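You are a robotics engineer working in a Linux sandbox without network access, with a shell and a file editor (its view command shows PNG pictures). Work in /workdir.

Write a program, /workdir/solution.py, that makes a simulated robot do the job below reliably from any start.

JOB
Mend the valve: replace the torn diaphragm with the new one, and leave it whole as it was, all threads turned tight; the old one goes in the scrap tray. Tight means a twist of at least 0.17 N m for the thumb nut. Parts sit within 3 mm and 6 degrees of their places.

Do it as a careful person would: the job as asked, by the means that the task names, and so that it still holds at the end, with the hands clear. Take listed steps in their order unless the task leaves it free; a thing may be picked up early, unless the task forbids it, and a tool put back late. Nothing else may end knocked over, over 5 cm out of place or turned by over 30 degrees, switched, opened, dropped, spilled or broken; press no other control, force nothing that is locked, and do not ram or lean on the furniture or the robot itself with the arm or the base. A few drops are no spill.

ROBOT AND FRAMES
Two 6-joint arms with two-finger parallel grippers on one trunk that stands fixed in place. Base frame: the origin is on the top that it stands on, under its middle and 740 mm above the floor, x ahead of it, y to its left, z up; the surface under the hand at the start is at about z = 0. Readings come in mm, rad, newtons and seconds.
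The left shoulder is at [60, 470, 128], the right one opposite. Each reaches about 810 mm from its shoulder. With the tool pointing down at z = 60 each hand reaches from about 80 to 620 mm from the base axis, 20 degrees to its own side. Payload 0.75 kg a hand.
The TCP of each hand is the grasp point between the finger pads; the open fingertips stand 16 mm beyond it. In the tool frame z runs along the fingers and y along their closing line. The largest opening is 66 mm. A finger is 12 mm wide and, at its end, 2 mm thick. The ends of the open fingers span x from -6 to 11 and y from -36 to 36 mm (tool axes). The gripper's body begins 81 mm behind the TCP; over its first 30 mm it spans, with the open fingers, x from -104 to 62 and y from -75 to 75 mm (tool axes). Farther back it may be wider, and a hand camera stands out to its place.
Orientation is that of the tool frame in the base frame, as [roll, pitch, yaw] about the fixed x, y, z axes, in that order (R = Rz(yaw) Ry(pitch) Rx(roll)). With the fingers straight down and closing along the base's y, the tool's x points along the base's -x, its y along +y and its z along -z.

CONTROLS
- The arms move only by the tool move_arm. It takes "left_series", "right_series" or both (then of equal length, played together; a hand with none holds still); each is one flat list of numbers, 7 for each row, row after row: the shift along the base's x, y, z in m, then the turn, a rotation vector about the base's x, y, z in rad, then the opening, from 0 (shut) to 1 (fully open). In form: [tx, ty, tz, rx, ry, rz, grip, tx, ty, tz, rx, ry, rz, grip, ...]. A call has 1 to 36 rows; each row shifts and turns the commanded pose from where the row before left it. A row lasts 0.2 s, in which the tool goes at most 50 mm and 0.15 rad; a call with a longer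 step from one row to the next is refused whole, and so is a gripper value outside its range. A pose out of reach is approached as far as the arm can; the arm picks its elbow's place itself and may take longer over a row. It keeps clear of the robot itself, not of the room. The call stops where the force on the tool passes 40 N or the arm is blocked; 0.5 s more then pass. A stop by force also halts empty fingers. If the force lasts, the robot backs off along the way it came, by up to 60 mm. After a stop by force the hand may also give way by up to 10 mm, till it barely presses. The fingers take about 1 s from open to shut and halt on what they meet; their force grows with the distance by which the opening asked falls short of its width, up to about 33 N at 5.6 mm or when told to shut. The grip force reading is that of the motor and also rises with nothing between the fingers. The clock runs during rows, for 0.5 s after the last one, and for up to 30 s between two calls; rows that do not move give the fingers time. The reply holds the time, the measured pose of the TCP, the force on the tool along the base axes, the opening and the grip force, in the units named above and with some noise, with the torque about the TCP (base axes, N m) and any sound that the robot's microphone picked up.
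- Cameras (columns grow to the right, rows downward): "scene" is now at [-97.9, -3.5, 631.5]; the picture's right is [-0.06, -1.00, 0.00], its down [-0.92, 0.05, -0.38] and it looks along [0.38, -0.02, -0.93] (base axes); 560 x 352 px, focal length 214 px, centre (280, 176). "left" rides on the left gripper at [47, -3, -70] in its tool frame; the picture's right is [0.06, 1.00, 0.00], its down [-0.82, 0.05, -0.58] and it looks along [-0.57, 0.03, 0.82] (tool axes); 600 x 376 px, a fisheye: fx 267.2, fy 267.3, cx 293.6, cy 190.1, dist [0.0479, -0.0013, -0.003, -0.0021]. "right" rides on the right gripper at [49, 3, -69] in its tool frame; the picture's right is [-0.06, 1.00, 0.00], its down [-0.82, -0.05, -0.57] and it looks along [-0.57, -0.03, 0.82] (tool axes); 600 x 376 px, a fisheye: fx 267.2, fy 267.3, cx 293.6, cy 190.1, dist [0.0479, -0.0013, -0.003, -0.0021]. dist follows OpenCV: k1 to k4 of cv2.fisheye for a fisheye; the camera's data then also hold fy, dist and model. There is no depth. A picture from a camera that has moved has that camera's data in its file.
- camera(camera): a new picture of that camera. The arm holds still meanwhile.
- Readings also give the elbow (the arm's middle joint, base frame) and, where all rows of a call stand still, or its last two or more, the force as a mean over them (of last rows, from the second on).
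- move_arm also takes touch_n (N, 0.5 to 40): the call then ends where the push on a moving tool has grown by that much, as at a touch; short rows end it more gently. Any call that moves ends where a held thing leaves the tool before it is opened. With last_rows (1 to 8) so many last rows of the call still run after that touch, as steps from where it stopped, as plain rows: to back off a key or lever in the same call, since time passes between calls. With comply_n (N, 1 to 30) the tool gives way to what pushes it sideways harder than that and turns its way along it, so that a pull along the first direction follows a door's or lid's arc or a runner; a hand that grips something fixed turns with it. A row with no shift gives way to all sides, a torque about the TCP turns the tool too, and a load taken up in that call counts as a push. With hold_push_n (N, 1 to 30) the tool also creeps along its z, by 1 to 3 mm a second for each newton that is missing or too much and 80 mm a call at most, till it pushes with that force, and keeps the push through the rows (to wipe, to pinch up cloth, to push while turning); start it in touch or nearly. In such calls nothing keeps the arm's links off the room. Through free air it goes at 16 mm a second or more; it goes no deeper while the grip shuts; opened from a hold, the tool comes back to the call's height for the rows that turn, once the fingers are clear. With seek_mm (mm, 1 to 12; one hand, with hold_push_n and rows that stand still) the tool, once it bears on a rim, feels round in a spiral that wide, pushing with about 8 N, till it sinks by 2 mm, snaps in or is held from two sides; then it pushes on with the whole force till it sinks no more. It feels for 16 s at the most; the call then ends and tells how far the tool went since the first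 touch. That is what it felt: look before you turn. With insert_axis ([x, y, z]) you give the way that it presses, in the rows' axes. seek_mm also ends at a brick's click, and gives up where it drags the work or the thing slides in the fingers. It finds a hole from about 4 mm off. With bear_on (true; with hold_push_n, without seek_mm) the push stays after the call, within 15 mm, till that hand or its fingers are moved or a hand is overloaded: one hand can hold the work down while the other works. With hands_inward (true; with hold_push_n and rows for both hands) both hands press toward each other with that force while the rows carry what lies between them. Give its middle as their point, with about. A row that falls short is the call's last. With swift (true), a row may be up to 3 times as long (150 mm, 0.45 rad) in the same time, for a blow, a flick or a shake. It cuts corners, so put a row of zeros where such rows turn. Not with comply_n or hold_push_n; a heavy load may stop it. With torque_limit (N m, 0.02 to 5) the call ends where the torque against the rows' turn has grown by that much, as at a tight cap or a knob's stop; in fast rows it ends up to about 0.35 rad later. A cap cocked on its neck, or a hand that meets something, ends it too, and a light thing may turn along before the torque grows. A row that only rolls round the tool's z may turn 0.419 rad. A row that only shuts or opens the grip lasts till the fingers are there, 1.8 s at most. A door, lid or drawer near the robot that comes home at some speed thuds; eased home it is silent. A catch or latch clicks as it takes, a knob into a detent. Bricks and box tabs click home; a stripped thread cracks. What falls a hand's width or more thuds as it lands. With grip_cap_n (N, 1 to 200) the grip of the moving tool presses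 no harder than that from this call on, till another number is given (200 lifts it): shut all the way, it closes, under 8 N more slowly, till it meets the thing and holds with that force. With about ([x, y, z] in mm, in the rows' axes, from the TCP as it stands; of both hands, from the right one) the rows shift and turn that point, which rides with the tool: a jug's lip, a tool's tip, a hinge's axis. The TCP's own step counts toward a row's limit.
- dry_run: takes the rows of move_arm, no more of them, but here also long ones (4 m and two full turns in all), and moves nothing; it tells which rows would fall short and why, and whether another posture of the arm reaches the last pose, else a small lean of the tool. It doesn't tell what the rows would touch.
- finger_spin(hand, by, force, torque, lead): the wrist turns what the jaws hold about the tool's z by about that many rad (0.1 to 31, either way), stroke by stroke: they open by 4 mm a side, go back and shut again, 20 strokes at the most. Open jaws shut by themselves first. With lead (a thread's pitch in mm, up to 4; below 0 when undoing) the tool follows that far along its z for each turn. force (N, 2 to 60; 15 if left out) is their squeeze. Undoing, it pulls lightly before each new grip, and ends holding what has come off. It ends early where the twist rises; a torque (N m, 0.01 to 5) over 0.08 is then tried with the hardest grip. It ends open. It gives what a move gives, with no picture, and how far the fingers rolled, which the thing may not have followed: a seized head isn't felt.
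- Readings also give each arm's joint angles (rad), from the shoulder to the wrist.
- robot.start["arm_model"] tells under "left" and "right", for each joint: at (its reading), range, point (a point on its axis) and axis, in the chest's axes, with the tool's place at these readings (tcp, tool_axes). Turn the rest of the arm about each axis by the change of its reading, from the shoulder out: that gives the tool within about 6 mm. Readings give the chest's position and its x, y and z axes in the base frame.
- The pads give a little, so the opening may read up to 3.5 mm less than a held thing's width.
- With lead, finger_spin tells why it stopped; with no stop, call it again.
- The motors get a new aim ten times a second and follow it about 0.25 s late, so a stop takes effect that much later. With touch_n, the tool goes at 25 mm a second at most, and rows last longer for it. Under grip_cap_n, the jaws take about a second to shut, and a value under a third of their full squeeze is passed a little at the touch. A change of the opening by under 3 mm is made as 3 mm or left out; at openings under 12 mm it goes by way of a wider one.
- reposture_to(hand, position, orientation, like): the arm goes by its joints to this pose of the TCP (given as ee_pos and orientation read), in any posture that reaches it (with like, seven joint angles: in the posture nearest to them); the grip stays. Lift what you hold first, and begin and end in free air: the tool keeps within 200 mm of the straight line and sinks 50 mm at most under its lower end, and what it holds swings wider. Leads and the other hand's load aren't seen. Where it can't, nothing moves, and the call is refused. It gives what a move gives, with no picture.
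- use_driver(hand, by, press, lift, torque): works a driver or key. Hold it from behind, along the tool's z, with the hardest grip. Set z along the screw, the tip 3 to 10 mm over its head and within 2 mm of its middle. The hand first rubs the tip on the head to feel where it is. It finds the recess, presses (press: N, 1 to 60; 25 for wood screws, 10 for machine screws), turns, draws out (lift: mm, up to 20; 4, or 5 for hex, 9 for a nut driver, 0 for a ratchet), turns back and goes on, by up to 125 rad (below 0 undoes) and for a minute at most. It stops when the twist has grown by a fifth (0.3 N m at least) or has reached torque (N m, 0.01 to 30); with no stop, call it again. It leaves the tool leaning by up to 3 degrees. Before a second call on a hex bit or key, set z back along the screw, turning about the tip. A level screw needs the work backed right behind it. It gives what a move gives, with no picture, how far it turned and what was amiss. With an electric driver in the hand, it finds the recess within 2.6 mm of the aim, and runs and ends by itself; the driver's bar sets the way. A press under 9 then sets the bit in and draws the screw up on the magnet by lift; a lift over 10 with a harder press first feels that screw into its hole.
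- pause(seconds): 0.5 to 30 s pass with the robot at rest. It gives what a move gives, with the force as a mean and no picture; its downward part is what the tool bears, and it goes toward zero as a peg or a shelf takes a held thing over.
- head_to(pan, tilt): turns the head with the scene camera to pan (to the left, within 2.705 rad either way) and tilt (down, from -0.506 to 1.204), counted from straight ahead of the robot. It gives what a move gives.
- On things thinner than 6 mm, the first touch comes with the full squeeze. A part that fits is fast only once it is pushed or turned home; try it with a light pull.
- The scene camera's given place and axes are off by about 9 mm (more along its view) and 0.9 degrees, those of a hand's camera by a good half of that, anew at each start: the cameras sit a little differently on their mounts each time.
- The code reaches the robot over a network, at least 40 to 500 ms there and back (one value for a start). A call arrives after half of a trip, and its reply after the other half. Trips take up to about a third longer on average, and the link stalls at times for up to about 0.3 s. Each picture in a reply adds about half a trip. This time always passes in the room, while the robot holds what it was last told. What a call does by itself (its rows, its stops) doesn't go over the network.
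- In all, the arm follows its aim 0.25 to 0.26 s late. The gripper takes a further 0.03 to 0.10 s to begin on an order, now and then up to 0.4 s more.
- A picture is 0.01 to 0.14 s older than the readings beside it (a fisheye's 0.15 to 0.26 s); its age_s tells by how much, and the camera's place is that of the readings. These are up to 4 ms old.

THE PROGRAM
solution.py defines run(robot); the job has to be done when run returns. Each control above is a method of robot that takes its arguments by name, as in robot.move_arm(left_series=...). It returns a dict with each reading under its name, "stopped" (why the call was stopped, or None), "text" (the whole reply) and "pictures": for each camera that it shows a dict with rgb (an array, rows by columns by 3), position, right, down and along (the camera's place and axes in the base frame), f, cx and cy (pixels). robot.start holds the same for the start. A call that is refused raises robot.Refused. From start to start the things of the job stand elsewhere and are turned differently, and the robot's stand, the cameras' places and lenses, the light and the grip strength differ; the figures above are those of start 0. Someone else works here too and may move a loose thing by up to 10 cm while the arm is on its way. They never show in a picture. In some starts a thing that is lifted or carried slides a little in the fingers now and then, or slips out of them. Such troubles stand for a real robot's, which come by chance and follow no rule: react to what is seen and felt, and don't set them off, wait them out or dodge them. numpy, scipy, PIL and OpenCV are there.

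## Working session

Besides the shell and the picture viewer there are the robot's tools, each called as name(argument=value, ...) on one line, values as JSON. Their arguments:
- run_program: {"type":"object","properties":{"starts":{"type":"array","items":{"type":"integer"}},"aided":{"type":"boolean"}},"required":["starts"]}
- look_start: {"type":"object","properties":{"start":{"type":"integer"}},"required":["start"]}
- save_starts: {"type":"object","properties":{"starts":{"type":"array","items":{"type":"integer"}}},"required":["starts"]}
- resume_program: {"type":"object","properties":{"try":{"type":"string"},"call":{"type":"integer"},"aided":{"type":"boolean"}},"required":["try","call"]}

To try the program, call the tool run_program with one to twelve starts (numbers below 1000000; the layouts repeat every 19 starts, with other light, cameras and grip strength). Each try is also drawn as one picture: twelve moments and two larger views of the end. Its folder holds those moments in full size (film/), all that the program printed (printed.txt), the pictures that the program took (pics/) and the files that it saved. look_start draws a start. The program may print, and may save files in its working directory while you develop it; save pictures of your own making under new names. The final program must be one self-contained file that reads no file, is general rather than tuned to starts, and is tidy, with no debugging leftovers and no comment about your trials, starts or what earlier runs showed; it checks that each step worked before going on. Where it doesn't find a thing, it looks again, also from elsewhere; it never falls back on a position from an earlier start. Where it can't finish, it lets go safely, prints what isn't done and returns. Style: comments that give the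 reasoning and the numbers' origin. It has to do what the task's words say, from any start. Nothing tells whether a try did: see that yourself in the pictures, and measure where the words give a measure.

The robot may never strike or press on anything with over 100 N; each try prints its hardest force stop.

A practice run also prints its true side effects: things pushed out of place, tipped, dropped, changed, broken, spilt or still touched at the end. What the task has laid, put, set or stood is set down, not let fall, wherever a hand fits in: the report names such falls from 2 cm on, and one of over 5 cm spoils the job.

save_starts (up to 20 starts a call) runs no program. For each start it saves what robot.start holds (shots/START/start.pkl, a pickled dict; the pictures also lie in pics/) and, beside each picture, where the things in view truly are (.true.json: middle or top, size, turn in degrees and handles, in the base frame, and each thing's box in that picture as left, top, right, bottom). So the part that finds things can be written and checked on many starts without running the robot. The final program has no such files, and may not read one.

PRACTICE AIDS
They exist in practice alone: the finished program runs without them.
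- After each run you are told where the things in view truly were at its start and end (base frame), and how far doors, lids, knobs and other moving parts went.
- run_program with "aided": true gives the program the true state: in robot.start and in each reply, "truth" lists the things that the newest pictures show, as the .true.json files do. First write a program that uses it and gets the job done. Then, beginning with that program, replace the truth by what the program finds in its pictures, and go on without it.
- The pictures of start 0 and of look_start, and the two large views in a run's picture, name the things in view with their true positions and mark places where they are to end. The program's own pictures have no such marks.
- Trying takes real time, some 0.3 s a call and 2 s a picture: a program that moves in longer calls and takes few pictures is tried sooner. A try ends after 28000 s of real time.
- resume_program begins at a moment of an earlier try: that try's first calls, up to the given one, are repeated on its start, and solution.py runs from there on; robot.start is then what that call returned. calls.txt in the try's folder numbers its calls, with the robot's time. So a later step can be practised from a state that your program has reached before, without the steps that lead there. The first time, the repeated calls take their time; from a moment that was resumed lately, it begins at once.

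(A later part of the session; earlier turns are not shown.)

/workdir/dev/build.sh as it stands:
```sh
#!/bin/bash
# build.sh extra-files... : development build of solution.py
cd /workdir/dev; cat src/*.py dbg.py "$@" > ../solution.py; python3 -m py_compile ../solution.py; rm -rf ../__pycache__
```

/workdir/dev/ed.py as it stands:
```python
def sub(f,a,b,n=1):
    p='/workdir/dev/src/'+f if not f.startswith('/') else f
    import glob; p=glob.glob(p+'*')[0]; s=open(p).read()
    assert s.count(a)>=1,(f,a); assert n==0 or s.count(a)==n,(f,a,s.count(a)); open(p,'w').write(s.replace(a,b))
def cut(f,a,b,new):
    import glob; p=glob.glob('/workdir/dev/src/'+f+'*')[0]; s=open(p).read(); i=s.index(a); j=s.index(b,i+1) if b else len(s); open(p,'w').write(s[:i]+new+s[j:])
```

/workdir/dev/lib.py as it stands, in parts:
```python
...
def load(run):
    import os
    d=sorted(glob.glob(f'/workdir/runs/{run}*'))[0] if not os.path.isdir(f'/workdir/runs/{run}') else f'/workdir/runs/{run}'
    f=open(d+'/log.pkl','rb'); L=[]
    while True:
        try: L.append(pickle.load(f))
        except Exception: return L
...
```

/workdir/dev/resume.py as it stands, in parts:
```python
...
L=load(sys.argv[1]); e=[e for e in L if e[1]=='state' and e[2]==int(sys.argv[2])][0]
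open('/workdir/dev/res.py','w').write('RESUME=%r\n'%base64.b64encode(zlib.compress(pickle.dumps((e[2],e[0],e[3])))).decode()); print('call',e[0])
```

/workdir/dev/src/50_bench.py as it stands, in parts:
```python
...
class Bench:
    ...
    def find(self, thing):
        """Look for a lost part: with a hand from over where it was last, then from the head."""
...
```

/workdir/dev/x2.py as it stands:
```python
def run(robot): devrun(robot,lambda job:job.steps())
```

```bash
    def straddle(self, nut, yaw):
        arm, tool = self.arm, self.on_nut(nut, yaw)
        arm.opening, nut.landmark = Nut.width + 9, False
        self.travel(arm, raised(tool, 25))
        self.gauge(nut)
        tool = self.on_nut(nut, yaw)
        arm.settle(raised(tool, 16), 2 * FINE)
        arm.go(raised(tool, 1), 8)

    def gauge(self, nut):
        """Look where a nut on its stud is; give its height over its seat, which is good to 1 mm."""
        view = self.veil(self.look(self.arm), [nut, self.body])
        place, share = best_first(fit([view], Nut, raised(nut.place, by), (1.5, 1.5, 1.5, 0.003, 0.003, 0.003))
                                  for by in (0, -3, 3))[0]
        TRACE("gauge", (nut.place - nut.seat)[:3, 3], (place - nut.seat)[:3, 3], share, TRUE(nut))
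        if share < 0.35:
            nut.lose()
            raise Trouble("a nut is not on its stud")
        nut.place = pose(place[:3, 3])
        return place[2, 3] - NUT_SEAT

    def stroke(self, nut, start, angle, step=0.41, readings=1):
        """Grip the nut, turn it, open and turn back; give the twist at the end of the turn."""
        arm, tool = self.arm, self.on_nut(nut, start)
        if (abs(between(arm.tool, tool)) > FINE * (3.5, 3.5, 2, 3, 3, 4)).any():
            arm.settle(tool, FINE * (2, 2, 1.2, 2, 2, 2))
        arm.opening = 0
        stopped = arm.play([STILL] + arm.roll(angle, step), **({"torque_limit": 0.3} if angle < 0 else {}))
        turned, twist, width = wrap(yaw_of(arm.tool) - start), arm.twist_felt(readings), arm.width
        TRACE(" stroke", nut.place[2, 3], turned / DEG, (inv(arm.tool) @ nut.place)[:3, 3], arm.width, arm.read("wrist_force"), twist, TRUE(nut)[:38])
        if abs(width - Nut.width) > 4 or norm(between(arm.tool, tool)[:3]) > 8:
            raise Trouble("the fingers came off a nut")
        nut.place = at_height(nut.place, np.clip(nut.place[2, 3] + turned / (2 * np.pi), NUT_SEAT, NUT_SEAT + THREAD))
        arm.opening = Nut.width + 8
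        arm.play([STILL] + arm.roll(-turned if stopped else -angle))
        return twist

    def spin(self, nut, turns):
        """Turn a free-running nut in long strokes, anticlockwise if turns is positive."""
        start, end = self.headings(nut)[::int(np.sign(turns))]
        count = int(abs(2 * np.pi * turns / (end - start))) + 1
        for done in range(count):
            if done % 9 == 0:
                self.arm.play([STILL])
                self.gauge(nut)
            if self.stroke(nut, start, 2 * np.pi * turns / count) > 0.15 and turns < 0:
                break

    def wring(self, nut, wanted, angle, strokes):
        """Turn a nut on in short, slow strokes till it takes this twist; give the twist that it took."""
        arm, start = self.arm, np.mean(self.headings(nut)) + angle / 2
        # The wrist's own friction shows in a turn with open fingers.
        arm.settle(self.on_nut(nut, start + 0.15), 2 * FINE)
        arm.play(arm.roll(-0.15, 0.1))
        idle, twist = arm.twist_felt(6), 0.0
        self.gauge(nut)
        for _ in range(strokes):
            arm.settle(self.on_nut(nut, start), FINE * (1.6, 1.6, 1, 2, 2, 3))
            twist = max(twist, self.stroke(nut, start, -angle, 0.1, 3) - idle)
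            if twist > wanted:
                break
        TRACE("WRUNG", twist, idle)
        self.let_go(arm)
        if self.gauge(nut) > 2:
            raise Trouble("a nut is not down on the bonnet")
        nut.place, nut.landmark = nut.seat, True
        return twist

    def unscrew(self, nut):
        arm, (start, end) = self.arm, self.headings(nut)
        turns = max(NUT_SEAT + THREAD - nut.place[2, 3], 0) + 0.3
        self.straddle(nut, start)
        for _ in range(8):
            self.spin(nut, turns)
            tool = self.on_nut(nut, (start + end) / 2)
            arm.go(tool)
            turns = max(THREAD - self.gauge(nut), 0.7)
            if turns > 1.5:
                continue
            tool = self.on_nut(nut, (start + end) / 2)
            self.close_on(arm, nut, tool)
            # A nut that still hangs on its thread holds the hand back by 2 N for each mm.
            for _ in range(4):
                arm.play([np.r_[0, 0, 2, 0, 0, 0]] * 2 + [STILL])
                if arm.read("wrist_force")[2] < -13:
                    break
            else:
                arm.go(raised(tool, 25), 5)
                self.look(arm)
                return
            arm.go(tool, 5)
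            arm.load = None
            arm.grip(Nut.width + 8)
        raise Trouble("a nut does not come off")

    # The steps. Each can be begun again from wherever a mishap has left its part.

    def remove(self, thing):
        if thing.shape is Nut and thing.seated and not self.arm.load:
            self.unscrew(thing)
        self.park(self.fetch(thing))
        if thing.lost:
            self.find(thing)

    def find_tray(self, arm):
        last = self.tray.place[:3, 3]
        views = itertools.chain([self.overview()], self.views_over(arm, last, 150), self.overviews())
        if not any(self.spot(view, self.tray) for view in views):
            raise Trouble("the scrap tray is nowhere to be seen")
        return raised(self.tray.place, Tray.floor)

    def scrap(self, torn):
        arm = self.fetch(torn, self.find_tray(self.working or self.arm))
        tool = self.carrying(arm, raised(self.tray.place, Tray.floor))
        spot = tool @ self.footing(arm)
        self.travel(arm, raised(tool, 35))
        if not self.measure(self.look(arm), self.tray):
            raise Trouble("the scrap tray is not where it was")
        self.set_down(arm, upright(*raised(self.tray.place, Tray.floor)[:3, 3], yaw_of(spot)))
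        torn.found_at(upright(*torn.place[:2, 3], Tray.floor))
        view = self.veil(self.look(arm), [torn])
        disc = apply(inv(view.pose) @ torn.place, drum(20, 5, 6).corners)
        if sample(view.classes, np.array([RED]), view.project(disc[view.clear(disc)])[None]).mean() > 0.4:
            torn.lose()
            raise Trouble("the torn diaphragm is not in the tray")

    def fit_diaphragm(self, new):
        if not any(arm.load for arm in self.arms) and tilt_of(new.place) == 0:
            self.spot(self.overview(), new)
        self.mate(self.fetch(new, new.seat), new.seat, RECESS)
        new.landmark = True

    def fit_spring(self, spring):
        self.mate(self.fetch(spring), at_height(self.new.place, BODY_TOP), NewDiaphragm.height - RECESS)

    def fit_bonnet(self, bonnet):
        self.mate(self.fetch(bonnet), bonnet.seat, STUD_TOP - BODY_TOP, (0.0,))
        bonnet.landmark = True

    def fit_nut(self, nut):
        if nut.lost:
            self.find(nut)
        # The long strokes have to end before the nut bears, or they would throw the hand off it.
        turns = nut.place[2, 3] - NUT_SEAT - 1.2
        if self.arm.load or not nut.seated:
            arm, seat = self.fetch(nut), raised(nut.seat, THREAD)
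            self.mate(arm, seat, STUD_TOP - seat[2, 3], [np.mean(self.headings(nut)) - yaw_of(seat @ inv(arm.hold))])
            nut.place, turns = seat, THREAD - 0.3
        self.straddle(nut, self.headings(nut)[1])
        if turns > 0:
            self.spin(nut, -turns)
        if self.wring(nut, SNUG, 32 * DEG, 24) < SNUG:
            raise Trouble("a nut does not come to bear")

    def tighten(self, nut):
        if nut.lost:
            self.find(nut)
        self.straddle(nut, np.mean(self.headings(nut)))
        if self.wring(nut, TIGHT + TWIST_MARGIN, 18 * DEG, 8) < TIGHT:
            raise Trouble("a nut does not get tight")

    def steps(self):
        def each_nut(words, step):
            return [(f"{words} nut {number}", step, nut) for number, nut in enumerate(self.nuts, 1)]

        return [*each_nut("take off", self.remove),
                ("lift off the bonnet", self.remove, self.bonnet),
                ("take out the spring", self.remove, self.spring),
                ("put the torn diaphragm in the scrap tray", self.scrap, self.torn),
                ("put in the new diaphragm", self.fit_diaphragm, self.new),
                ("put back the spring", self.fit_spring, self.spring),
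                ("put back the bonnet", self.fit_bonnet, self.bonnet),
                *each_nut("screw on", self.fit_nut),
                *each_nut("tighten", self.tighten)]

    def persist(self, step, thing):
        """Do a step; after a mishap, get the hand clear and begin it again."""
        for tries_left in reversed(range(7)):
            try:
                return step(thing)
            except Trouble as trouble:
                if not tries_left:
                    raise
                print(f"Trying again: {trouble}.")
                TRACE("TROUBLE", trouble)
                self.back_off()

    def back_off(self):
        arm = self.working
        with contextlib.suppress(Trouble):
            if arm and arm.load:
                arm.go(arm.within_reach(raised(arm.tool, 25)), 5)
            elif arm:
                self.let_go(arm)

    def withdraw(self):
        """Put down whatever is still held, and take the hand away."""
        arm = self.working
        if arm and arm.load:
            with contextlib.suppress(Trouble):
                self.park(arm)
        if arm:
            with contextlib.suppress(Trouble):
                if arm.load:
                    arm.lower(0, arm.tool[2, 3])
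                if arm.opening == 0:
                    self.let_go(arm)
                self.rest(arm)


def run(robot):
    job, undone = Job(robot), ["all of the job"]
    try:
        job.survey()
        undone = [words for words, _, _ in job.steps()]
        for _, step, thing in job.steps():
            job.persist(step, thing)
            undone.pop(0)
        print("The valve is mended.")
    except (Trouble, robot.Refused) as trouble:
        print(f"Giving up: {trouble}. Not done: {', '.join(undone)}.")
    job.withdraw()
EOF
python3 - <<'EOF'
from ed import *
s=open('/workdir/dev/dbg.py').read(); i=s.index('    for k,step in enumerate(steps(job))')
s=s[:i]+'''    try:
        for k in range(first,99):
            KEEP('state',k,freeze(job))
            if k==0:
                job.survey()
                if robot.start.get('truth'):
                    b=[t for t in robot.start['truth'] if 'bonnet' in t['name']][0]; job.offset=(b['centre']-job.body.place[:3,3])*(1,1,0); TRACE('offset',job.offset)
                continue
            S=steps(job)
            if k>len(S): break
            TRACE('=== STEP',k,S[k-1][0],'cpu',time.process_time()); job.persist(*S[k-1][1:])
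        print('ALL DONE'); TRACE('=== END')
    except Exception as e:
        import traceback; TRACE(traceback.format_exc()); print('FAILED in step',k,repr(e))
        if not isinstance(e,Trouble): return
    job.withdraw()
'''
s=s.replace("""f"TRUE {t['centre']} yaw {t['yaw']} tilt""","""f"TRUE {np.array(t['centre']).astype(int)} yaw {t['yaw']} tilt""")
open('/workdir/dev/dbg.py','w').write(s)
EOF
./build.sh x2.py; python3 -c "
from lib import *
for l in (0.3,-0.9,2.4):
    h=in_fingers(10,l); print(np.arctan2(-h[0,2],-h[2,2]))
t=pointing_down((0,0,0),1.0,.5); print(yaw_of(same_way(upright(0,0,0,-2),t,0)), same_way(tipped(1+np.pi,1.5),t,0)[:3,1],t[:3,1])"; python3 -m pyflakes ../solution.py 2>&1 | head
```

```text
0.29999999999999993
-0.9
2.4
1.0 [-0.84  0.54 -0.  ] [-0.84  0.54  0.  ]
python3.13: No module named pyflakes
```

```bash
cd /workdir/dev && python3 - <<'EOF'
from ed import *
sub('70','''        if nut.lost:
            self.find(nut)
''','',0)
sub('70','''                return step(thing)''','''                if thing.lost:
                    self.find(thing)
                return step(thing)''')
from lib import *
import base64,zlib
L=load('015'); e=[e for e in L if e[1]=='state' and e[2]==8][0]
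for t in e[3]['things']: t['landmark']=t.pop('fitted') and t['shape'][1]!='Spring'; t['lost']=False
open('/workdir/dev/res.py','w').write('RESUME=%r\n'%base64.b64encode(zlib.compress(pickle.dumps((11,e[0],e[3])))).decode()); print('call',e[0])
EOF
./build.sh res.py x2.py
cat > tr.sh <<'EOF'
#!/bin/bash
# tr.sh run pattern [from-call to-call]
f=$(ls -d /workdir/runs/$1* | head -1)/trace.txt; [ -d /workdir/runs/$1 ] && f=/workdir/runs/$1/trace.txt
awk -v a=${3:-0} -v b=${4:-999999} '/^\[[0-9]+ /{n=substr($1,2)+0} n>=a&&n<=b' $f | grep -E -- "$2" | sed 's/  */ /g; s/np.float64//g; s/array//g; s/\[ /[/g; s/ \]/]/g' | cut -c1-${W:-190}
EOF
chmod +x tr.sh
```

```text
call 698
```

resume_program(try="015_start0", call=698, aided=true)

```text
start 0: the program ran to its end; ended at 2674 s after 1306 calls; force stops 0; side effects: none; picture: runs/020_start0/film.png
truly, at the start (base frame, mm): new diaphragm middle [143.0, 216.0, 12.0], turned 10.0 degrees; valve bonnet middle [260.0, 100.0, 106.0], turned -90.0 degrees; thumb nut middle [218.0, 142.0, 85.0], turned -90.0 degrees; thumb nut middle [302.0, 142.0, 85.0], turned -90.0 degrees; thumb nut middle [218.0, 58.0, 85.0], turned -90.0 degrees; thumb nut middle [302.0, 58.0, 85.0], turned -90.0 degrees; scrap tray top [227.0, -143.0, 4.0], turned -54.0 degrees; leaflet middle [495.0, 97.0, 133.0], turned -92.0 degrees
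truly, at the end (base frame, mm): valve bonnet middle [259.0, 100.0, 106.0], turned -90.0 degrees; thumb nut middle [218.0, 142.0, 86.0], turned 51.0 degrees; thumb nut middle [302.0, 142.0, 86.0], turned 102.0 degrees; thumb nut middle [218.0, 58.0, 86.0], turned -124.0 degrees; thumb nut middle [302.0, 58.0, 86.0], turned 31.0 degrees; torn diaphragm middle [232.0, -146.0, 16.0], turned 96.0 degrees; scrap tray top [228.0, -146.0, 4.0], turned -54.0 degrees
Trying again: the thumb nut is not where it was.
Trying again: the fingers came off a nut.
Trying again: a nut does not get tight.
Trying again: a nut does not get tight.
Trying again: a nut does not get tight.
Trying again: a nut does not get tight.
Trying again: a nut does not get tight.
Trying again: a nut does not get tight.
FAILED in step 15 Trouble('a nut does not get tight')
```

```bash
cd /workdir/dev && ./tr.sh 020 'STEP|TROUBLE|examine|   is|WRUNG|reply|Error|SEAT|MOUTH|gauge|carrier' | head -70
```

```text
[698 0s] === STEP 11 screw on nut 1 cpu 0.379
[698 0s] carrier left 0.0 628.823
[703 964s] TROUBLE the thumb nut is not where it was
[716 981s] examine thumb nut [299.16 333.57 0.] [(([301.14, 336.21, 0.24]), 1, (0.96))]
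[716 981s] is [0. 0. 1.] TRUE [306 338 8] yaw -127.0 tilt 0 mine [306.4 338.1 7.7]
[716 981s] carrier left 0.0 596.106
[737 1010s] MOUTH thumb nut [-0.28 -0.11 0.51 0.42 0.49 -0.04] TRUE [302 142 92] yaw 127.0 tilt 1 mine [302. 141.6 92.]
[740 1013s] SEAT [-0.18 -0.07 -0.1 0.78 0.71 -0.03] [-2. 2.1 9.2] TRUE [302 142 91] yaw 127.0 tilt 0 mine [302.1 141.6 91.4]
[745 1019s] gauge [0. 0. 6.] [0.53 -0.28 6.19] 1.0 TRUE [302 142 92] yaw 127.0 tilt 0 mine [302.2 141.8 91.5]
[750 1024s] gauge [0.53 -0.28 6.19] [0.53 -0.41 6.61] 0.964 TRUE [302 142 92] yaw 127.0 tilt 0 mine [302.7 141.5 91.7]
[772 1062s] gauge [0.53 -0.41 4.13] [0.58 -0.7 4.03] 0.945 TRUE [302 142 89] yaw 106.0 tilt 0 mine [302.7 141.4 89.6]
[794 1098s] gauge [0.58 -0.7 1.93] [0.42 -0.91 1.81] 0.962 TRUE [302 142 88] yaw -178.0 tilt 0 mine [302.8 141.1 87.4]
[820 1134s] gauge [0.42 -0.91 0.41] [0.56 -0.52 1.21] 0.929 TRUE [302 142 86] yaw 39.0 tilt 0 mine [302.6 140.9 85.9]
[873 1204s] reply move_arm {'stopped': 'stopped in row 5 (left hand): the torque grew by the amount asked; the commanded pose is now the measured one'}
[881 1213s] reply move_arm {'stopped': 'stopped in row 7 (left hand): the torque grew by the amount asked; the commanded pose is now the measured one'}
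[885 1219s] reply move_arm {'stopped': 'stopped in row 7 (left hand): the torque grew by the amount asked; the commanded pose is now the measured one'}
[891 1227s] reply move_arm {'stopped': 'stopped in row 7 (left hand): the torque grew by the amount asked; the commanded pose is now the measured one'}
[897 1235s] reply move_arm {'stopped': 'stopped in row 7 (left hand): the torque grew by the amount asked; the commanded pose is now the measured one'}
[905 1246s] reply move_arm {'stopped': 'stopped in row 7 (left hand): the torque grew by the amount asked; the commanded pose is now the measured one'}
[909 1252s] reply move_arm {'stopped': 'stopped in row 7 (left hand): the torque grew by the amount asked; the commanded pose is now the measured one'}
[916 1262s] WRUNG 0.212 0.002
[919 1264s] gauge [0.56 -0.52 0.] [0.24 -0.3 0.21] 0.981 TRUE [302 142 85] yaw 100.0 tilt 0 mine [302.7 141.3 85.5]
[919 1264s] === STEP 12 screw on nut 2 cpu 6.263
[919 1264s] carrier left 0.0 821.632
[943 1297s] MOUTH thumb nut [-0.21 0.4 -0.31 0.82 0.28 -0.13] TRUE [218 58 93] yaw -112.0 tilt 1 mine [217.6 58.5 91.2]
[947 1301s] SEAT [0.19 0.32 -1.74 1.11 0.25 -0.3] [-2. 4.2 10.3] TRUE [218 58 91] yaw -112.0 tilt 0 mine [218. 58.4 89.8]
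[953 1308s] gauge [0. 0. 6.] [0.24 -0.39 5.62] 0.926 TRUE [218 58 92] yaw -112.0 tilt 0 mine [217.8 58.2 91.5]
[958 1313s] gauge [0.24 -0.39 5.62] [0.32 -0.42 5.5] 0.824 TRUE [218 58 92] yaw -112.0 tilt 0 mine [218.1 57.8 91.1]
[996 1370s] gauge [0.32 -0.42 3.38] [0.56 -0.21 3.19] 0.836 TRUE [218 58 89] yaw 163.0 tilt 0 mine [218.1 57.8 88.9]
[1036 1429s] gauge [0.56 -0.21 1.06] [0.41 -0.37 1.23] 0.855 TRUE [218 58 87] yaw 72.0 tilt 0 mine [218.4 58. 86.6]
[1073 1478s] gauge [0.41 -0.37 0.] [0.33 -0.66 -0.07] 0.818 TRUE [218 58 86] yaw -106.0 tilt 0 mine [218.2 57.8 85.5]
[1074 1481s] reply move_arm {'stopped': 'stopped in row 6 (left hand): the torque grew by the amount asked; the commanded pose is now the measured one'}
[1079 1488s] reply move_arm {'stopped': 'stopped in row 7 (left hand): the torque grew by the amount asked; the commanded pose is now the measured one'}
[1084 1495s] reply move_arm {'stopped': 'stopped in row 7 (left hand): the torque grew by the amount asked; the commanded pose is now the measured one'}
[1090 1504s] reply move_arm {'stopped': 'stopped in row 7 (left hand): the torque grew by the amount asked; the commanded pose is now the measured one'}
[1097 1513s] WRUNG 0.263 -0.013
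[1100 1516s] gauge [0.33 -0.66 0.] [-0.16 -0.43 0.35] 0.827 TRUE [218 58 86] yaw -125.0 tilt 0 mine [218.1 57.5 85.5]
[1100 1516s] === STEP 13 screw on nut 3 cpu 9.103
[1100 1516s] carrier left 0.0 662.584
[1123 1552s] MOUTH thumb nut [0.61 -0.99 6.21 0.57 0.56 -0.07] TRUE [303 57 97] yaw 45.0 tilt 1 mine [302.5 56.8 97.7]
[1124 1556s] reply move_arm {'stopped': 'stopped in row 2 (left hand): it sank and bears again, or is held from two sides; the commanded pose is now the measured one', 'the left tool went si
[1131 1563s] SEAT [-0.12 0.35 0.07 0.94 0.72 0.07] [-4.3 7. 13.5] TRUE [302 58 91] yaw 44.0 tilt 0 mine [301.8 58. 91.6]
[1136 1568s] gauge [0. 0. 6.] [0.06 -0.32 6.27] 1.0 TRUE [302 58 92] yaw 44.0 tilt 0 mine [301.8 57.8 91.5]
[1141 1573s] gauge [0.06 -0.32 6.27] [0.22 -0.26 6.51] 0.982 TRUE [302 58 92] yaw 44.0 tilt 0 mine [301.9 57.5 91.8]
[1170 1610s] gauge [0.22 -0.26 5.] [0.31 -0.05 5.36] 1.0 TRUE [302 58 90] yaw -24.0 tilt 0 mine [302. 57.6 90.5]
[1205 1651s] gauge [0.31 -0.05 4.23] [0.16 -0.34 4.14] 1.0 TRUE [302 58 89] yaw -69.0 tilt 0 mine [302.1 57.8 89.7]
[1244 1699s] gauge [0.16 -0.34 3.01] [0.31 -0.14 3.24] 0.964 TRUE [302 58 88] yaw -113.0 tilt 0 mine [302. 57.5 88.5]
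[1278 1739s] gauge [0.31 -0.14 2.11] [0.33 -0.05 2.13] 0.982 TRUE [302 58 87] yaw -159.0 tilt 0 mine [302.1 57.7 87.6]
[1322 1792s] gauge [0.33 -0.05 1.] [-0.12 -0.28 0.03] 0.982 TRUE [302 58 86] yaw 156.0 tilt 0 mine [302.1 57.8 86.5]
[1345 1824s] WRUNG 0.29 -0.007
[1348 1827s] gauge [-0.12 -0.28 0.] [0.02 -0.26 -0.06] 1.0 TRUE [302 58 86] yaw 31.0 tilt 0 mine [301.7 57.5 85.5]
[1348 1827s] === STEP 14 screw on nut 4 cpu 15.242
[1348 1827s] carrier left 0.0 651.521
[1381 1868s] MOUTH thumb nut [-1.87 1.77 7.39 0.79 0.58 0.09] TRUE [216 144 99] yaw 53.0 tilt 2 mine [216.4 143.9 98.9]
[1382 1874s] reply move_arm {'stopped': 'stopped in row 2 (left hand): it sank and bears again, or is held from two sides; the commanded pose is now the measured one', 'the left tool went si
[1387 1879s] SEAT [-0.17 -0.09 0.38 1.47 0.89 0.25] [-4. 5.6 16.] TRUE [218 142 91] yaw 55.0 tilt 0 mine [218.1 141.9 91.9]
[1392 1885s] gauge [0. 0. 6.] [0.34 0.2 5.59] 0.981 TRUE [218 142 92] yaw 55.0 tilt 0 mine [218.2 142.2 91.5]
[1397 1889s] gauge [0.34 0.2 5.59] [-0.31 0.11 6.75] 0.812 TRUE [218 142 91] yaw 55.0 tilt 0 mine [218.5 142.4 91.1]
[1399 1897s] TROUBLE the fingers came off a nut
[1403 1904s] gauge [-0.31 0.11 6.75] [-0.3 0.12 6.73] 0.981 TRUE [218 142 91] yaw -38.0 tilt 0 mine [217.9 142.3 92.3]
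[1407 1907s] gauge [-0.3 0.12 6.73] [-0.26 0. 6.55] 0.804 TRUE [218 142 91] yaw -38.0 tilt 0 mine [217.9 142.3 92.2]
[1456 1974s] gauge [-0.26 0. 4.07] [-0.46 -0.39 4.56] 0.857 TRUE [218 142 89] yaw -110.0 tilt 0 mine [217.9 142.2 89.6]
[1479 2016s] gauge [-0.46 -0.39 2.4] [-0.46 -0.19 2.37] 0.885 TRUE [218 142 87] yaw 166.0 tilt 0 mine [217.7 141.8 87.9]
[1505 2054s] gauge [-0.46 -0.19 1.17] [0.03 -0.23 0.42] 0.75 TRUE [218 142 86] yaw 70.0 tilt 0 mine [217.7 142. 86.7]
[1510 2062s] WRUNG 0.077 0.013
[1513 2064s] gauge [0.03 -0.23 0.33] [-0.17 0.13 0.5] 0.885 TRUE [218 142 86] yaw 51.0 tilt 0 mine [218.2 142. 85.8]
[1513 2064s] === STEP 15 tighten nut 1 cpu 18.529
[1516 2069s] gauge [0. 0. 0.] [0.44 0.12 0.21] 0.962 TRUE [302 142 86] yaw 100.0 tilt 0 mine [302.2 141.8 85.5]
[1527 2080s] gauge [0.44 0.12 0.21] [0.09 -0.11 -0.23] 0.891 TRUE [302 142 86] yaw 100.0 tilt 0 mine [302.6 141.9 85.7]
[1584 2151s] WRUNG 0.0 0.003
```

```bash
cd /workdir/dev && ls && wc -l src/*.py
```

```text
base0.py
build.sh
dbg.py
ed.py
fit1.py
fit2.py
fit3.py
fit4.py
kin.py
lib.py
mont.py
plot1.py
res.py
resume.py
src
src_v1
t1.py
t10.py
t2.py
t3.py
t4.py
t5.py
t6.py
t7.py
t8.py
t9.py
tr.sh
vis0.py
x0.py
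x1.py
x2.py
x3.py
  123 src/10_geom.py
  251 src/20_vision.py
  239 src/30_shapes.py
  239 src/40_arm.py
  305 src/50_bench.py
  173 src/60_handling.py
  305 src/70_job.py
 1635 total
```

```bash
cd /workdir/dev && cat src/10_geom.py src/40_arm.py
```

```text
import contextlib
import functools
import itertools

import cv2
import numpy as np
from scipy.ndimage import gaussian_filter1d
from scipy.optimize import least_squares
from scipy.spatial import ConvexHull
from scipy.spatial.transform import Rotation


class Trouble(Exception):
    """A step did not work."""


# ------------------------------------------------------------------ poses
# A pose is a 4 x 4 matrix in mm; a twist is a shift followed by a rotation vector.

DEG = np.pi / 180
inv = np.linalg.inv
norm = np.linalg.norm


def pose(shift=(0, 0, 0), turn=(0, 0, 0)):
    m = np.eye(4)
    m[:3, :3] = cv2.Rodrigues(np.array(turn, float))[0]
    m[:3, 3] = shift
    return m


def frame(origin, axes):
    return pose(origin, Rotation.from_matrix(axes).as_rotvec())


def turn_of(m):
    return Rotation.from_matrix(m[:3, :3]).as_rotvec()


def between(a, b):
    """The twist, in the parent's axes and about a's origin, that takes pose a to pose b."""
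    return np.r_[b[:3, 3] - a[:3, 3], turn_of(b[:3, :3] @ a[:3, :3].T)]


def moved(m, twist):
    out = pose(turn=twist[3:]) @ m
    out[:3, 3] = m[:3, 3] + twist[:3]
    return out


def raised(m, by):
    return pose((0, 0, by)) @ m


def at_height(m, z):
    return raised(m, z - m[2, 3])


def apply(m, points):
    return np.asarray(points, float) @ m[:3, :3].T + m[:3, 3]


def upright(x, y, z=0.0, yaw=0.0):
    return pose((x, y, z), (0, 0, yaw))


def yaw_of(m):
    """The heading, taken from the y axis so that it serves parts and the tool alike."""
    return np.arctan2(-m[0, 1], m[1, 1])


def tilt_of(m):
    return np.arccos(np.clip(m[2, 2], -1, 1))


def wrap(angle, period=2 * np.pi):
    return (angle + period / 2) % period - period / 2


def tipped(yaw, tilt):
    return upright(0, 0, 0, yaw) @ pose(turn=(0, tilt, 0))


def pointing_down(point, yaw, lean=0.0):
    """The tool pose whose camera looks toward yaw; lean swings the fingertips that way."""
    return pose(point) @ tipped(yaw, np.pi - lean)


class Solid:
    """A convex body, for telling what hides what and what would bump into what."""

    def __init__(self, corners):
        self.corners = np.array(corners, float)
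        self.planes = np.unique(ConvexHull(self.corners).equations.round(5), axis=0)

    def entry(self, eye, points, margin=0.0):
        """How far (0 to 1) along each line from eye to a point the body is met; inf if not."""
        start = self.planes[:, :3] @ eye + self.planes[:, 3] - margin
        slope = (points - eye) @ self.planes[:, :3].T + 1e-9
        cross = -start / slope
        enter = np.where(slope < 0, cross, 0).max(1)
        leave = np.where(slope > 0, cross, 1).min(1)
        return np.where(enter < leave, enter, np.inf)

    def gap(self, corners):
        """The widest gap between one of the faces and a body with these corners; negative if there is none."""
        return (corners @ self.planes[:, :3].T + self.planes[:, 3]).min(0).max()


def corners_of(shape, place):
    return apply(place, np.vstack([solid.corners for solid in shape.solids]))


def drum(radius, foot, top, x=0.0, y=0.0):
    angles = np.arange(16) * np.pi / 8
    return Solid([(x + radius * np.cos(a), y + radius * np.sin(a), z)
                  for a in angles for z in (foot, top)])


def block(xs, ys, zs):
    return Solid(list(itertools.product(xs, ys, zs)))


# -------------------------------------------------------------------- arms

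JOINTS = [0, 1, 3, 4, 5, 6]  # the third of the seven readings is a fixed joint
# Friction, from creeping each joint to and fro (rad): how far the command must lead before the
# joint follows, and how far off it lands once it has broken loose.
SLACK = np.array([3, 10, 6, 4, 5, 3]) * 1e-3
SCATTER = np.array([1, 3, 1.6, 2.5, 2.5, 2]) * 1e-3
STILL = np.zeros(6)
FINE = np.array([0.5, 0.5, 1.2, 0.7 * DEG, 0.7 * DEG, 0.7 * DEG])
WRIST = (0, 0, -200)  # in the tool frame
STRETCH = 588.0  # from shoulder to wrist; at 606 mm the elbow would be straight
MOST_LEAN = 42 * DEG  # at 50 degrees the hand's housing would be down at the fingertips' level
MOST_ROLL = 170 * DEG  # the last joint's stop comes at 175 degrees


class Arm:
    """One arm. Its poses are true ones: the readings plus the errors that its camera has shown."""

    def __init__(self, robot, side):
        self.robot, self.side, self.reading = robot, side, robot.start
        model = robot.start["arm_model"][side]
        chest = frame(robot.start["chest position"], np.array(robot.start["chest axes"]).T)
        self.zero = np.array(model["at"])[JOINTS]
        self.limits = np.array(model["range"])[JOINTS]
        self.points = apply(chest, model["point"])[JOINTS]
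        axes = np.array(model["axis"])[JOINTS] @ chest[:3, :3].T
        self.axes = axes / norm(axes, axis=1, keepdims=True)
        self.zero_tool = chest @ frame(model["tcp"], np.array(model["tool_axes"]).T)
        self.shoulder = self.points[1]
        self.given_mount = inv(self.read_pose()) @ View(robot.start["pictures"][side]).pose
        self.mount = self.given_mount
        self.fixes = []  # (joint readings, true tool pose) from each good look at the valve
        self.joint_error = np.zeros(6)
        self.stand_error = np.zeros(6)
        self.local_error = np.zeros(6)  # what the nearest fix showed beyond these two
        self.opening = WIDEST
        self.load, self.hold = None, None  # the thing in the fingers, and its pose in the tool frame
        self.lead = np.zeros(6)  # where in its slack each joint's command is thought to be
        self.joints = self.zero
        # The robot starts commanded straight down and sags by under a degree from there.
        self.commanded_axis = np.array([0.0, 0.0, -1.0])
        self.note(robot.start)

    def read(self, name):
        return np.array(self.reading[f"{self.side}_{name}"], float)

    @property
    def width(self):
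        return float(self.read("width"))

    def read_pose(self):
        return pose(self.read("ee_pos"), Rotation.from_euler("xyz", self.read("orientation")).as_rotvec())

    def note(self, reply):
        self.reading = reply
        self.joints = self.solve(self.read_pose(), self.read("joint angles")[JOINTS])
        axis = self.read_pose()[:3, 2]
        if reply.get("stopped") or norm(axis - self.commanded_axis) > 0.08:  # a stop resets the command
            self.commanded_axis, self.lead = axis, np.zeros(6)
        return reply.get("stopped")

    def chain(self, joints):
        """The tool's pose and the Jacobian at these joint angles."""
        link, axes, points = np.eye(4), [], []
        for axis, point, angle in zip(self.axes, self.points, joints - self.zero):
            axes.append(link[:3, :3] @ axis)
            points.append(apply(link, point))
            link = link @ pose(point, axis * angle) @ pose(-point)
        tool = link @ self.zero_tool
        return tool, np.c_[np.cross(axes, tool[:3, 3] - points), axes].T

    def solve(self, target, joints):
        """The joint angles near these that give the pose, or come closest to it."""
        weight = np.array([1, 1, 1, 200, 200, 200])
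        for _ in range(40):
            tool, jacobian = self.chain(joints)
            error, jacobian = between(tool, target) * weight, jacobian * weight[:, None]
            if norm(error) < 0.01:
                break
            step = np.linalg.solve(jacobian.T @ jacobian + 20 * np.eye(6), jacobian.T @ error)
            joints = joints + step / max(1, abs(step).max() / 0.4)
        return joints

    def modelled(self, joints):
        return moved(self.chain(joints + self.joint_error)[0], self.stand_error)

    @property
    def tool(self):
        return moved(self.modelled(self.joints), self.local_error)

    def learn(self, true_tool):
        """Fit an offset of each joint and a shift of the stand to all the fixes so far."""
        self.fixes = [fix for fix in self.fixes if norm(fix[0] - self.joints) > 0.1] + [(self.joints, true_tool)]
        expected = np.array([0.03, 0.02, 0.02, 0.05, 0.05, 0.05, 15, 15, 5])
        noise = np.array([0.7, 0.7, 0.7, 0.005, 0.005, 0.005])
        for _ in range(2):
            errors = np.r_[self.joint_error, self.stand_error[:3]]
            slopes = [np.c_[self.chain(joints + self.joint_error)[1], np.eye(6, 3)] / noise[:, None]
                      for joints, _ in self.fixes]
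            misfits = [between(self.modelled(joints), tool) / noise for joints, tool in self.fixes]
            errors += np.linalg.lstsq(np.vstack(slopes + [np.diag(1 / expected)]),
                                      np.concatenate(misfits + [-errors / expected]), rcond=None)[0]
            self.joint_error, self.stand_error = errors[:6], np.r_[errors[6:], 0, 0, 0]
        self.recall(self.joints)

    def recall(self, joints):
        if self.fixes:
            joints, tool = min(self.fixes, key=lambda fix: norm((fix[0] - joints) * (3, 3, 3, 1, 1, 1)))
            self.local_error = between(self.modelled(joints), tool)

    def bearing(self, point):
        return np.arctan2(point[1] - self.shoulder[1], point[0] - self.shoulder[0])

    def heading(self, tool):
        """The tool's yaw, counted so that it is continuous over the wrist's range."""
        bearing = self.bearing(apply(tool, WRIST))
        return bearing + wrap(yaw_of(tool) - bearing)

    def posture(self, target):
        """The joint readings at which the tool would truly be at the target."""
        bearing = self.bearing(apply(target, WRIST))
        waist = self.zero[0] + self.axes[0, 2] * wrap(bearing - self.bearing(apply(self.zero_tool, WRIST)))
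        roll = -np.sign(self.axes[5] @ self.zero_tool[:3, 2]) * (self.heading(target) - bearing)
        target = moved(target, -self.stand_error - self.local_error)
        return self.solve(target, np.array([waist, 0.3, 1.3, 0, 1.4, roll])) - self.joint_error

    def within_reach(self, target):
        """The pose, drawn in toward the shoulder as far as the arm's length needs."""
        arm = apply(target, WRIST) - self.shoulder - self.stand_error[:3]
        excess = 1 - np.sqrt(max(STRETCH ** 2 - arm[2] ** 2, 0)) / norm(arm[:2])
        return pose(-max(excess, 0) * arm * (1, 1, 0)) @ target

    def reaches(self, target):
        arm = apply(target, WRIST) - self.shoulder - self.stand_error[:3]
        if norm(arm) > STRETCH or norm(arm[:2]) < 170 or np.pi - tilt_of(target) > MOST_LEAN + 2 * DEG:
            return False
        joints = self.posture(target)  # a straight wrist would make the forearm whirl round
        return joints[4] > 0.35 and (abs(joints - self.limits.mean(1)) < np.ptp(self.limits, 1) / 2 - 0.2).all()

    def path(self, start, end, pace):
        """Poses along a straight line, pace mm and at most the allowed 0.15 rad apart."""
        spin = self.heading(end) - self.heading(start)
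        way = between(moved(start, np.r_[0, 0, 0, 0, 0, spin]), end)
        count = int(max(norm(way[:3]) / pace, (abs(spin) + norm(way[3:])) / 0.145)) + 1
        own_tilt = end[:3, :3].T @ way[3:]
        return [moved(start, np.r_[way[:3], 0, 0, spin] * k) @ pose(turn=own_tilt * k)
                for k in np.linspace(0, 1, count + 1)]

    def play(self, twists, **options):
        """One move_arm call with a row for each twist; gives the reason if it was stopped."""
        for twist in twists:
            self.commanded_axis = apply(pose(turn=twist[3:]), self.commanded_axis)
        rows = [np.r_[twist[:3] / 1000, twist[3:], self.opening / WIDEST] for twist in twists]
        stopped = self.note(self.robot.move_arm(**{f"{self.side}_series": np.concatenate(rows).tolist()}, **options))
        if self.load:
            self.load.place = self.tool @ self.hold
            if self.width < 3 or "left the tool" in (stopped or ""):
                thing, self.load = self.load, None
                thing.lose()
                raise Trouble(f"the {thing.shape.name} slipped out of the fingers")
        return stopped

    def grip(self, opening):
        self.opening = opening
        self.play([STILL] * 2)
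        return self.width

    def roll(self, angle, step=0.41):
        """Rows that turn the last joint alone, anticlockwise seen from above."""
        count = int(abs(angle) / step) + 1
        return [np.r_[0, 0, 0, -self.commanded_axis * angle / count]] * count

    def shift(self, change, pace):
        """Move the command by these joint angles, along a straight line, pace mm a row."""
        path = self.path(self.chain(self.joints)[0], self.chain(self.joints + change)[0], pace)
        twists = [between(a, b) for a, b in zip(path, path[1:])] + [STILL]  # pictures are 0.26 s old
        self.lead = np.clip(self.lead + change, -SLACK, SLACK)
        return any(self.play(twists[first:first + 36]) for first in range(0, len(twists), 36))

    def past_slack(self, change, chosen):
        return change + 0.7 * (np.sign(change) * SLACK - self.lead) * chosen

    def go(self, target, pace=30):
        change = self.posture(target) - self.joints
        if self.shift(self.past_slack(change, abs(change) > SLACK), pace):
            raise Trouble(f"the {self.side} arm was stopped: {self.reading['stopped']}")

    def settle(self, target, tolerance=FINE, tries=12):
        """Nudge the tool onto the target, moving only those joints that help more than they scatter."""
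        for attempt in range(tries + 1):
            error = between(self.tool, target) / tolerance
            if abs(error).max() < 1 or attempt == tries:
                break
            jacobian = self.chain(self.joints)[1] / tolerance[:, None]
            plans = []
            for chosen in np.array(list(itertools.product((False, True), repeat=6))[1:]):
                change = np.zeros(6)
                change[chosen] = np.linalg.lstsq(jacobian[:, chosen], error, rcond=None)[0]
                cost = ((error - jacobian @ change) ** 2).sum() + 0.5 * ((jacobian * SCATTER)[:, chosen] ** 2).sum()
                plans.append((cost, self.past_slack(change, chosen)))
            # Free joints show up to 7 N of friction; more means that the hand bears on something.
            if self.shift(min(plans, key=lambda plan: plan[0])[1], 10) or norm(self.read("wrist_force")) > 12:
                break
        TRACE("settle", attempt, dg(error * tolerance))
        return abs(error).max() < 1

    def lower(self, free, most):
        """Sink by most mm, or till something bears the hand once it has sunk by free mm.

        The shoulder is about level with the work, so turning it alone moves the fingers straight
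        down, while the other joints stay stuck where they were settled.
        """
        top, force = self.tool[2, 3], self.read("wrist_force")[2]
        for _ in range(int(most / 2) + 10):
            sunk, push = top - self.tool[2, 3], self.read("wrist_force")[2] - force
            TRACE("  lower", sunk, push, self.tool[:2, 3])
            # Taking up the shoulder's friction reads as about 5 N.
            if sunk > most or push > (9 if sunk > free else 22):
                break
            if self.shift(np.eye(6)[1] * -2 / self.chain(self.joints)[1][2, 1], 10):
                break
        return top - self.tool[2, 3]

    def twist_felt(self, readings):
        """The torque against a clockwise turn; a single reading is good to 0.02 N m."""
        torques = [self.read("wrist_torque")[2]]
        for _ in range(readings - 1):
            self.note(self.robot.pause(seconds=0.5))
            torques.append(self.read("wrist_torque")[2])
        TRACE("   felt", np.array(torques))
        return np.mean(torques)

    def look(self):
        view = View(self.robot.camera(camera=self.side)["pictures"][self.side])
        view.pose = self.tool @ self.mount
        view.fingers = view.hiding = [(inv(self.mount), solid) for solid in finger_solids(round(self.width))]
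        return view
```

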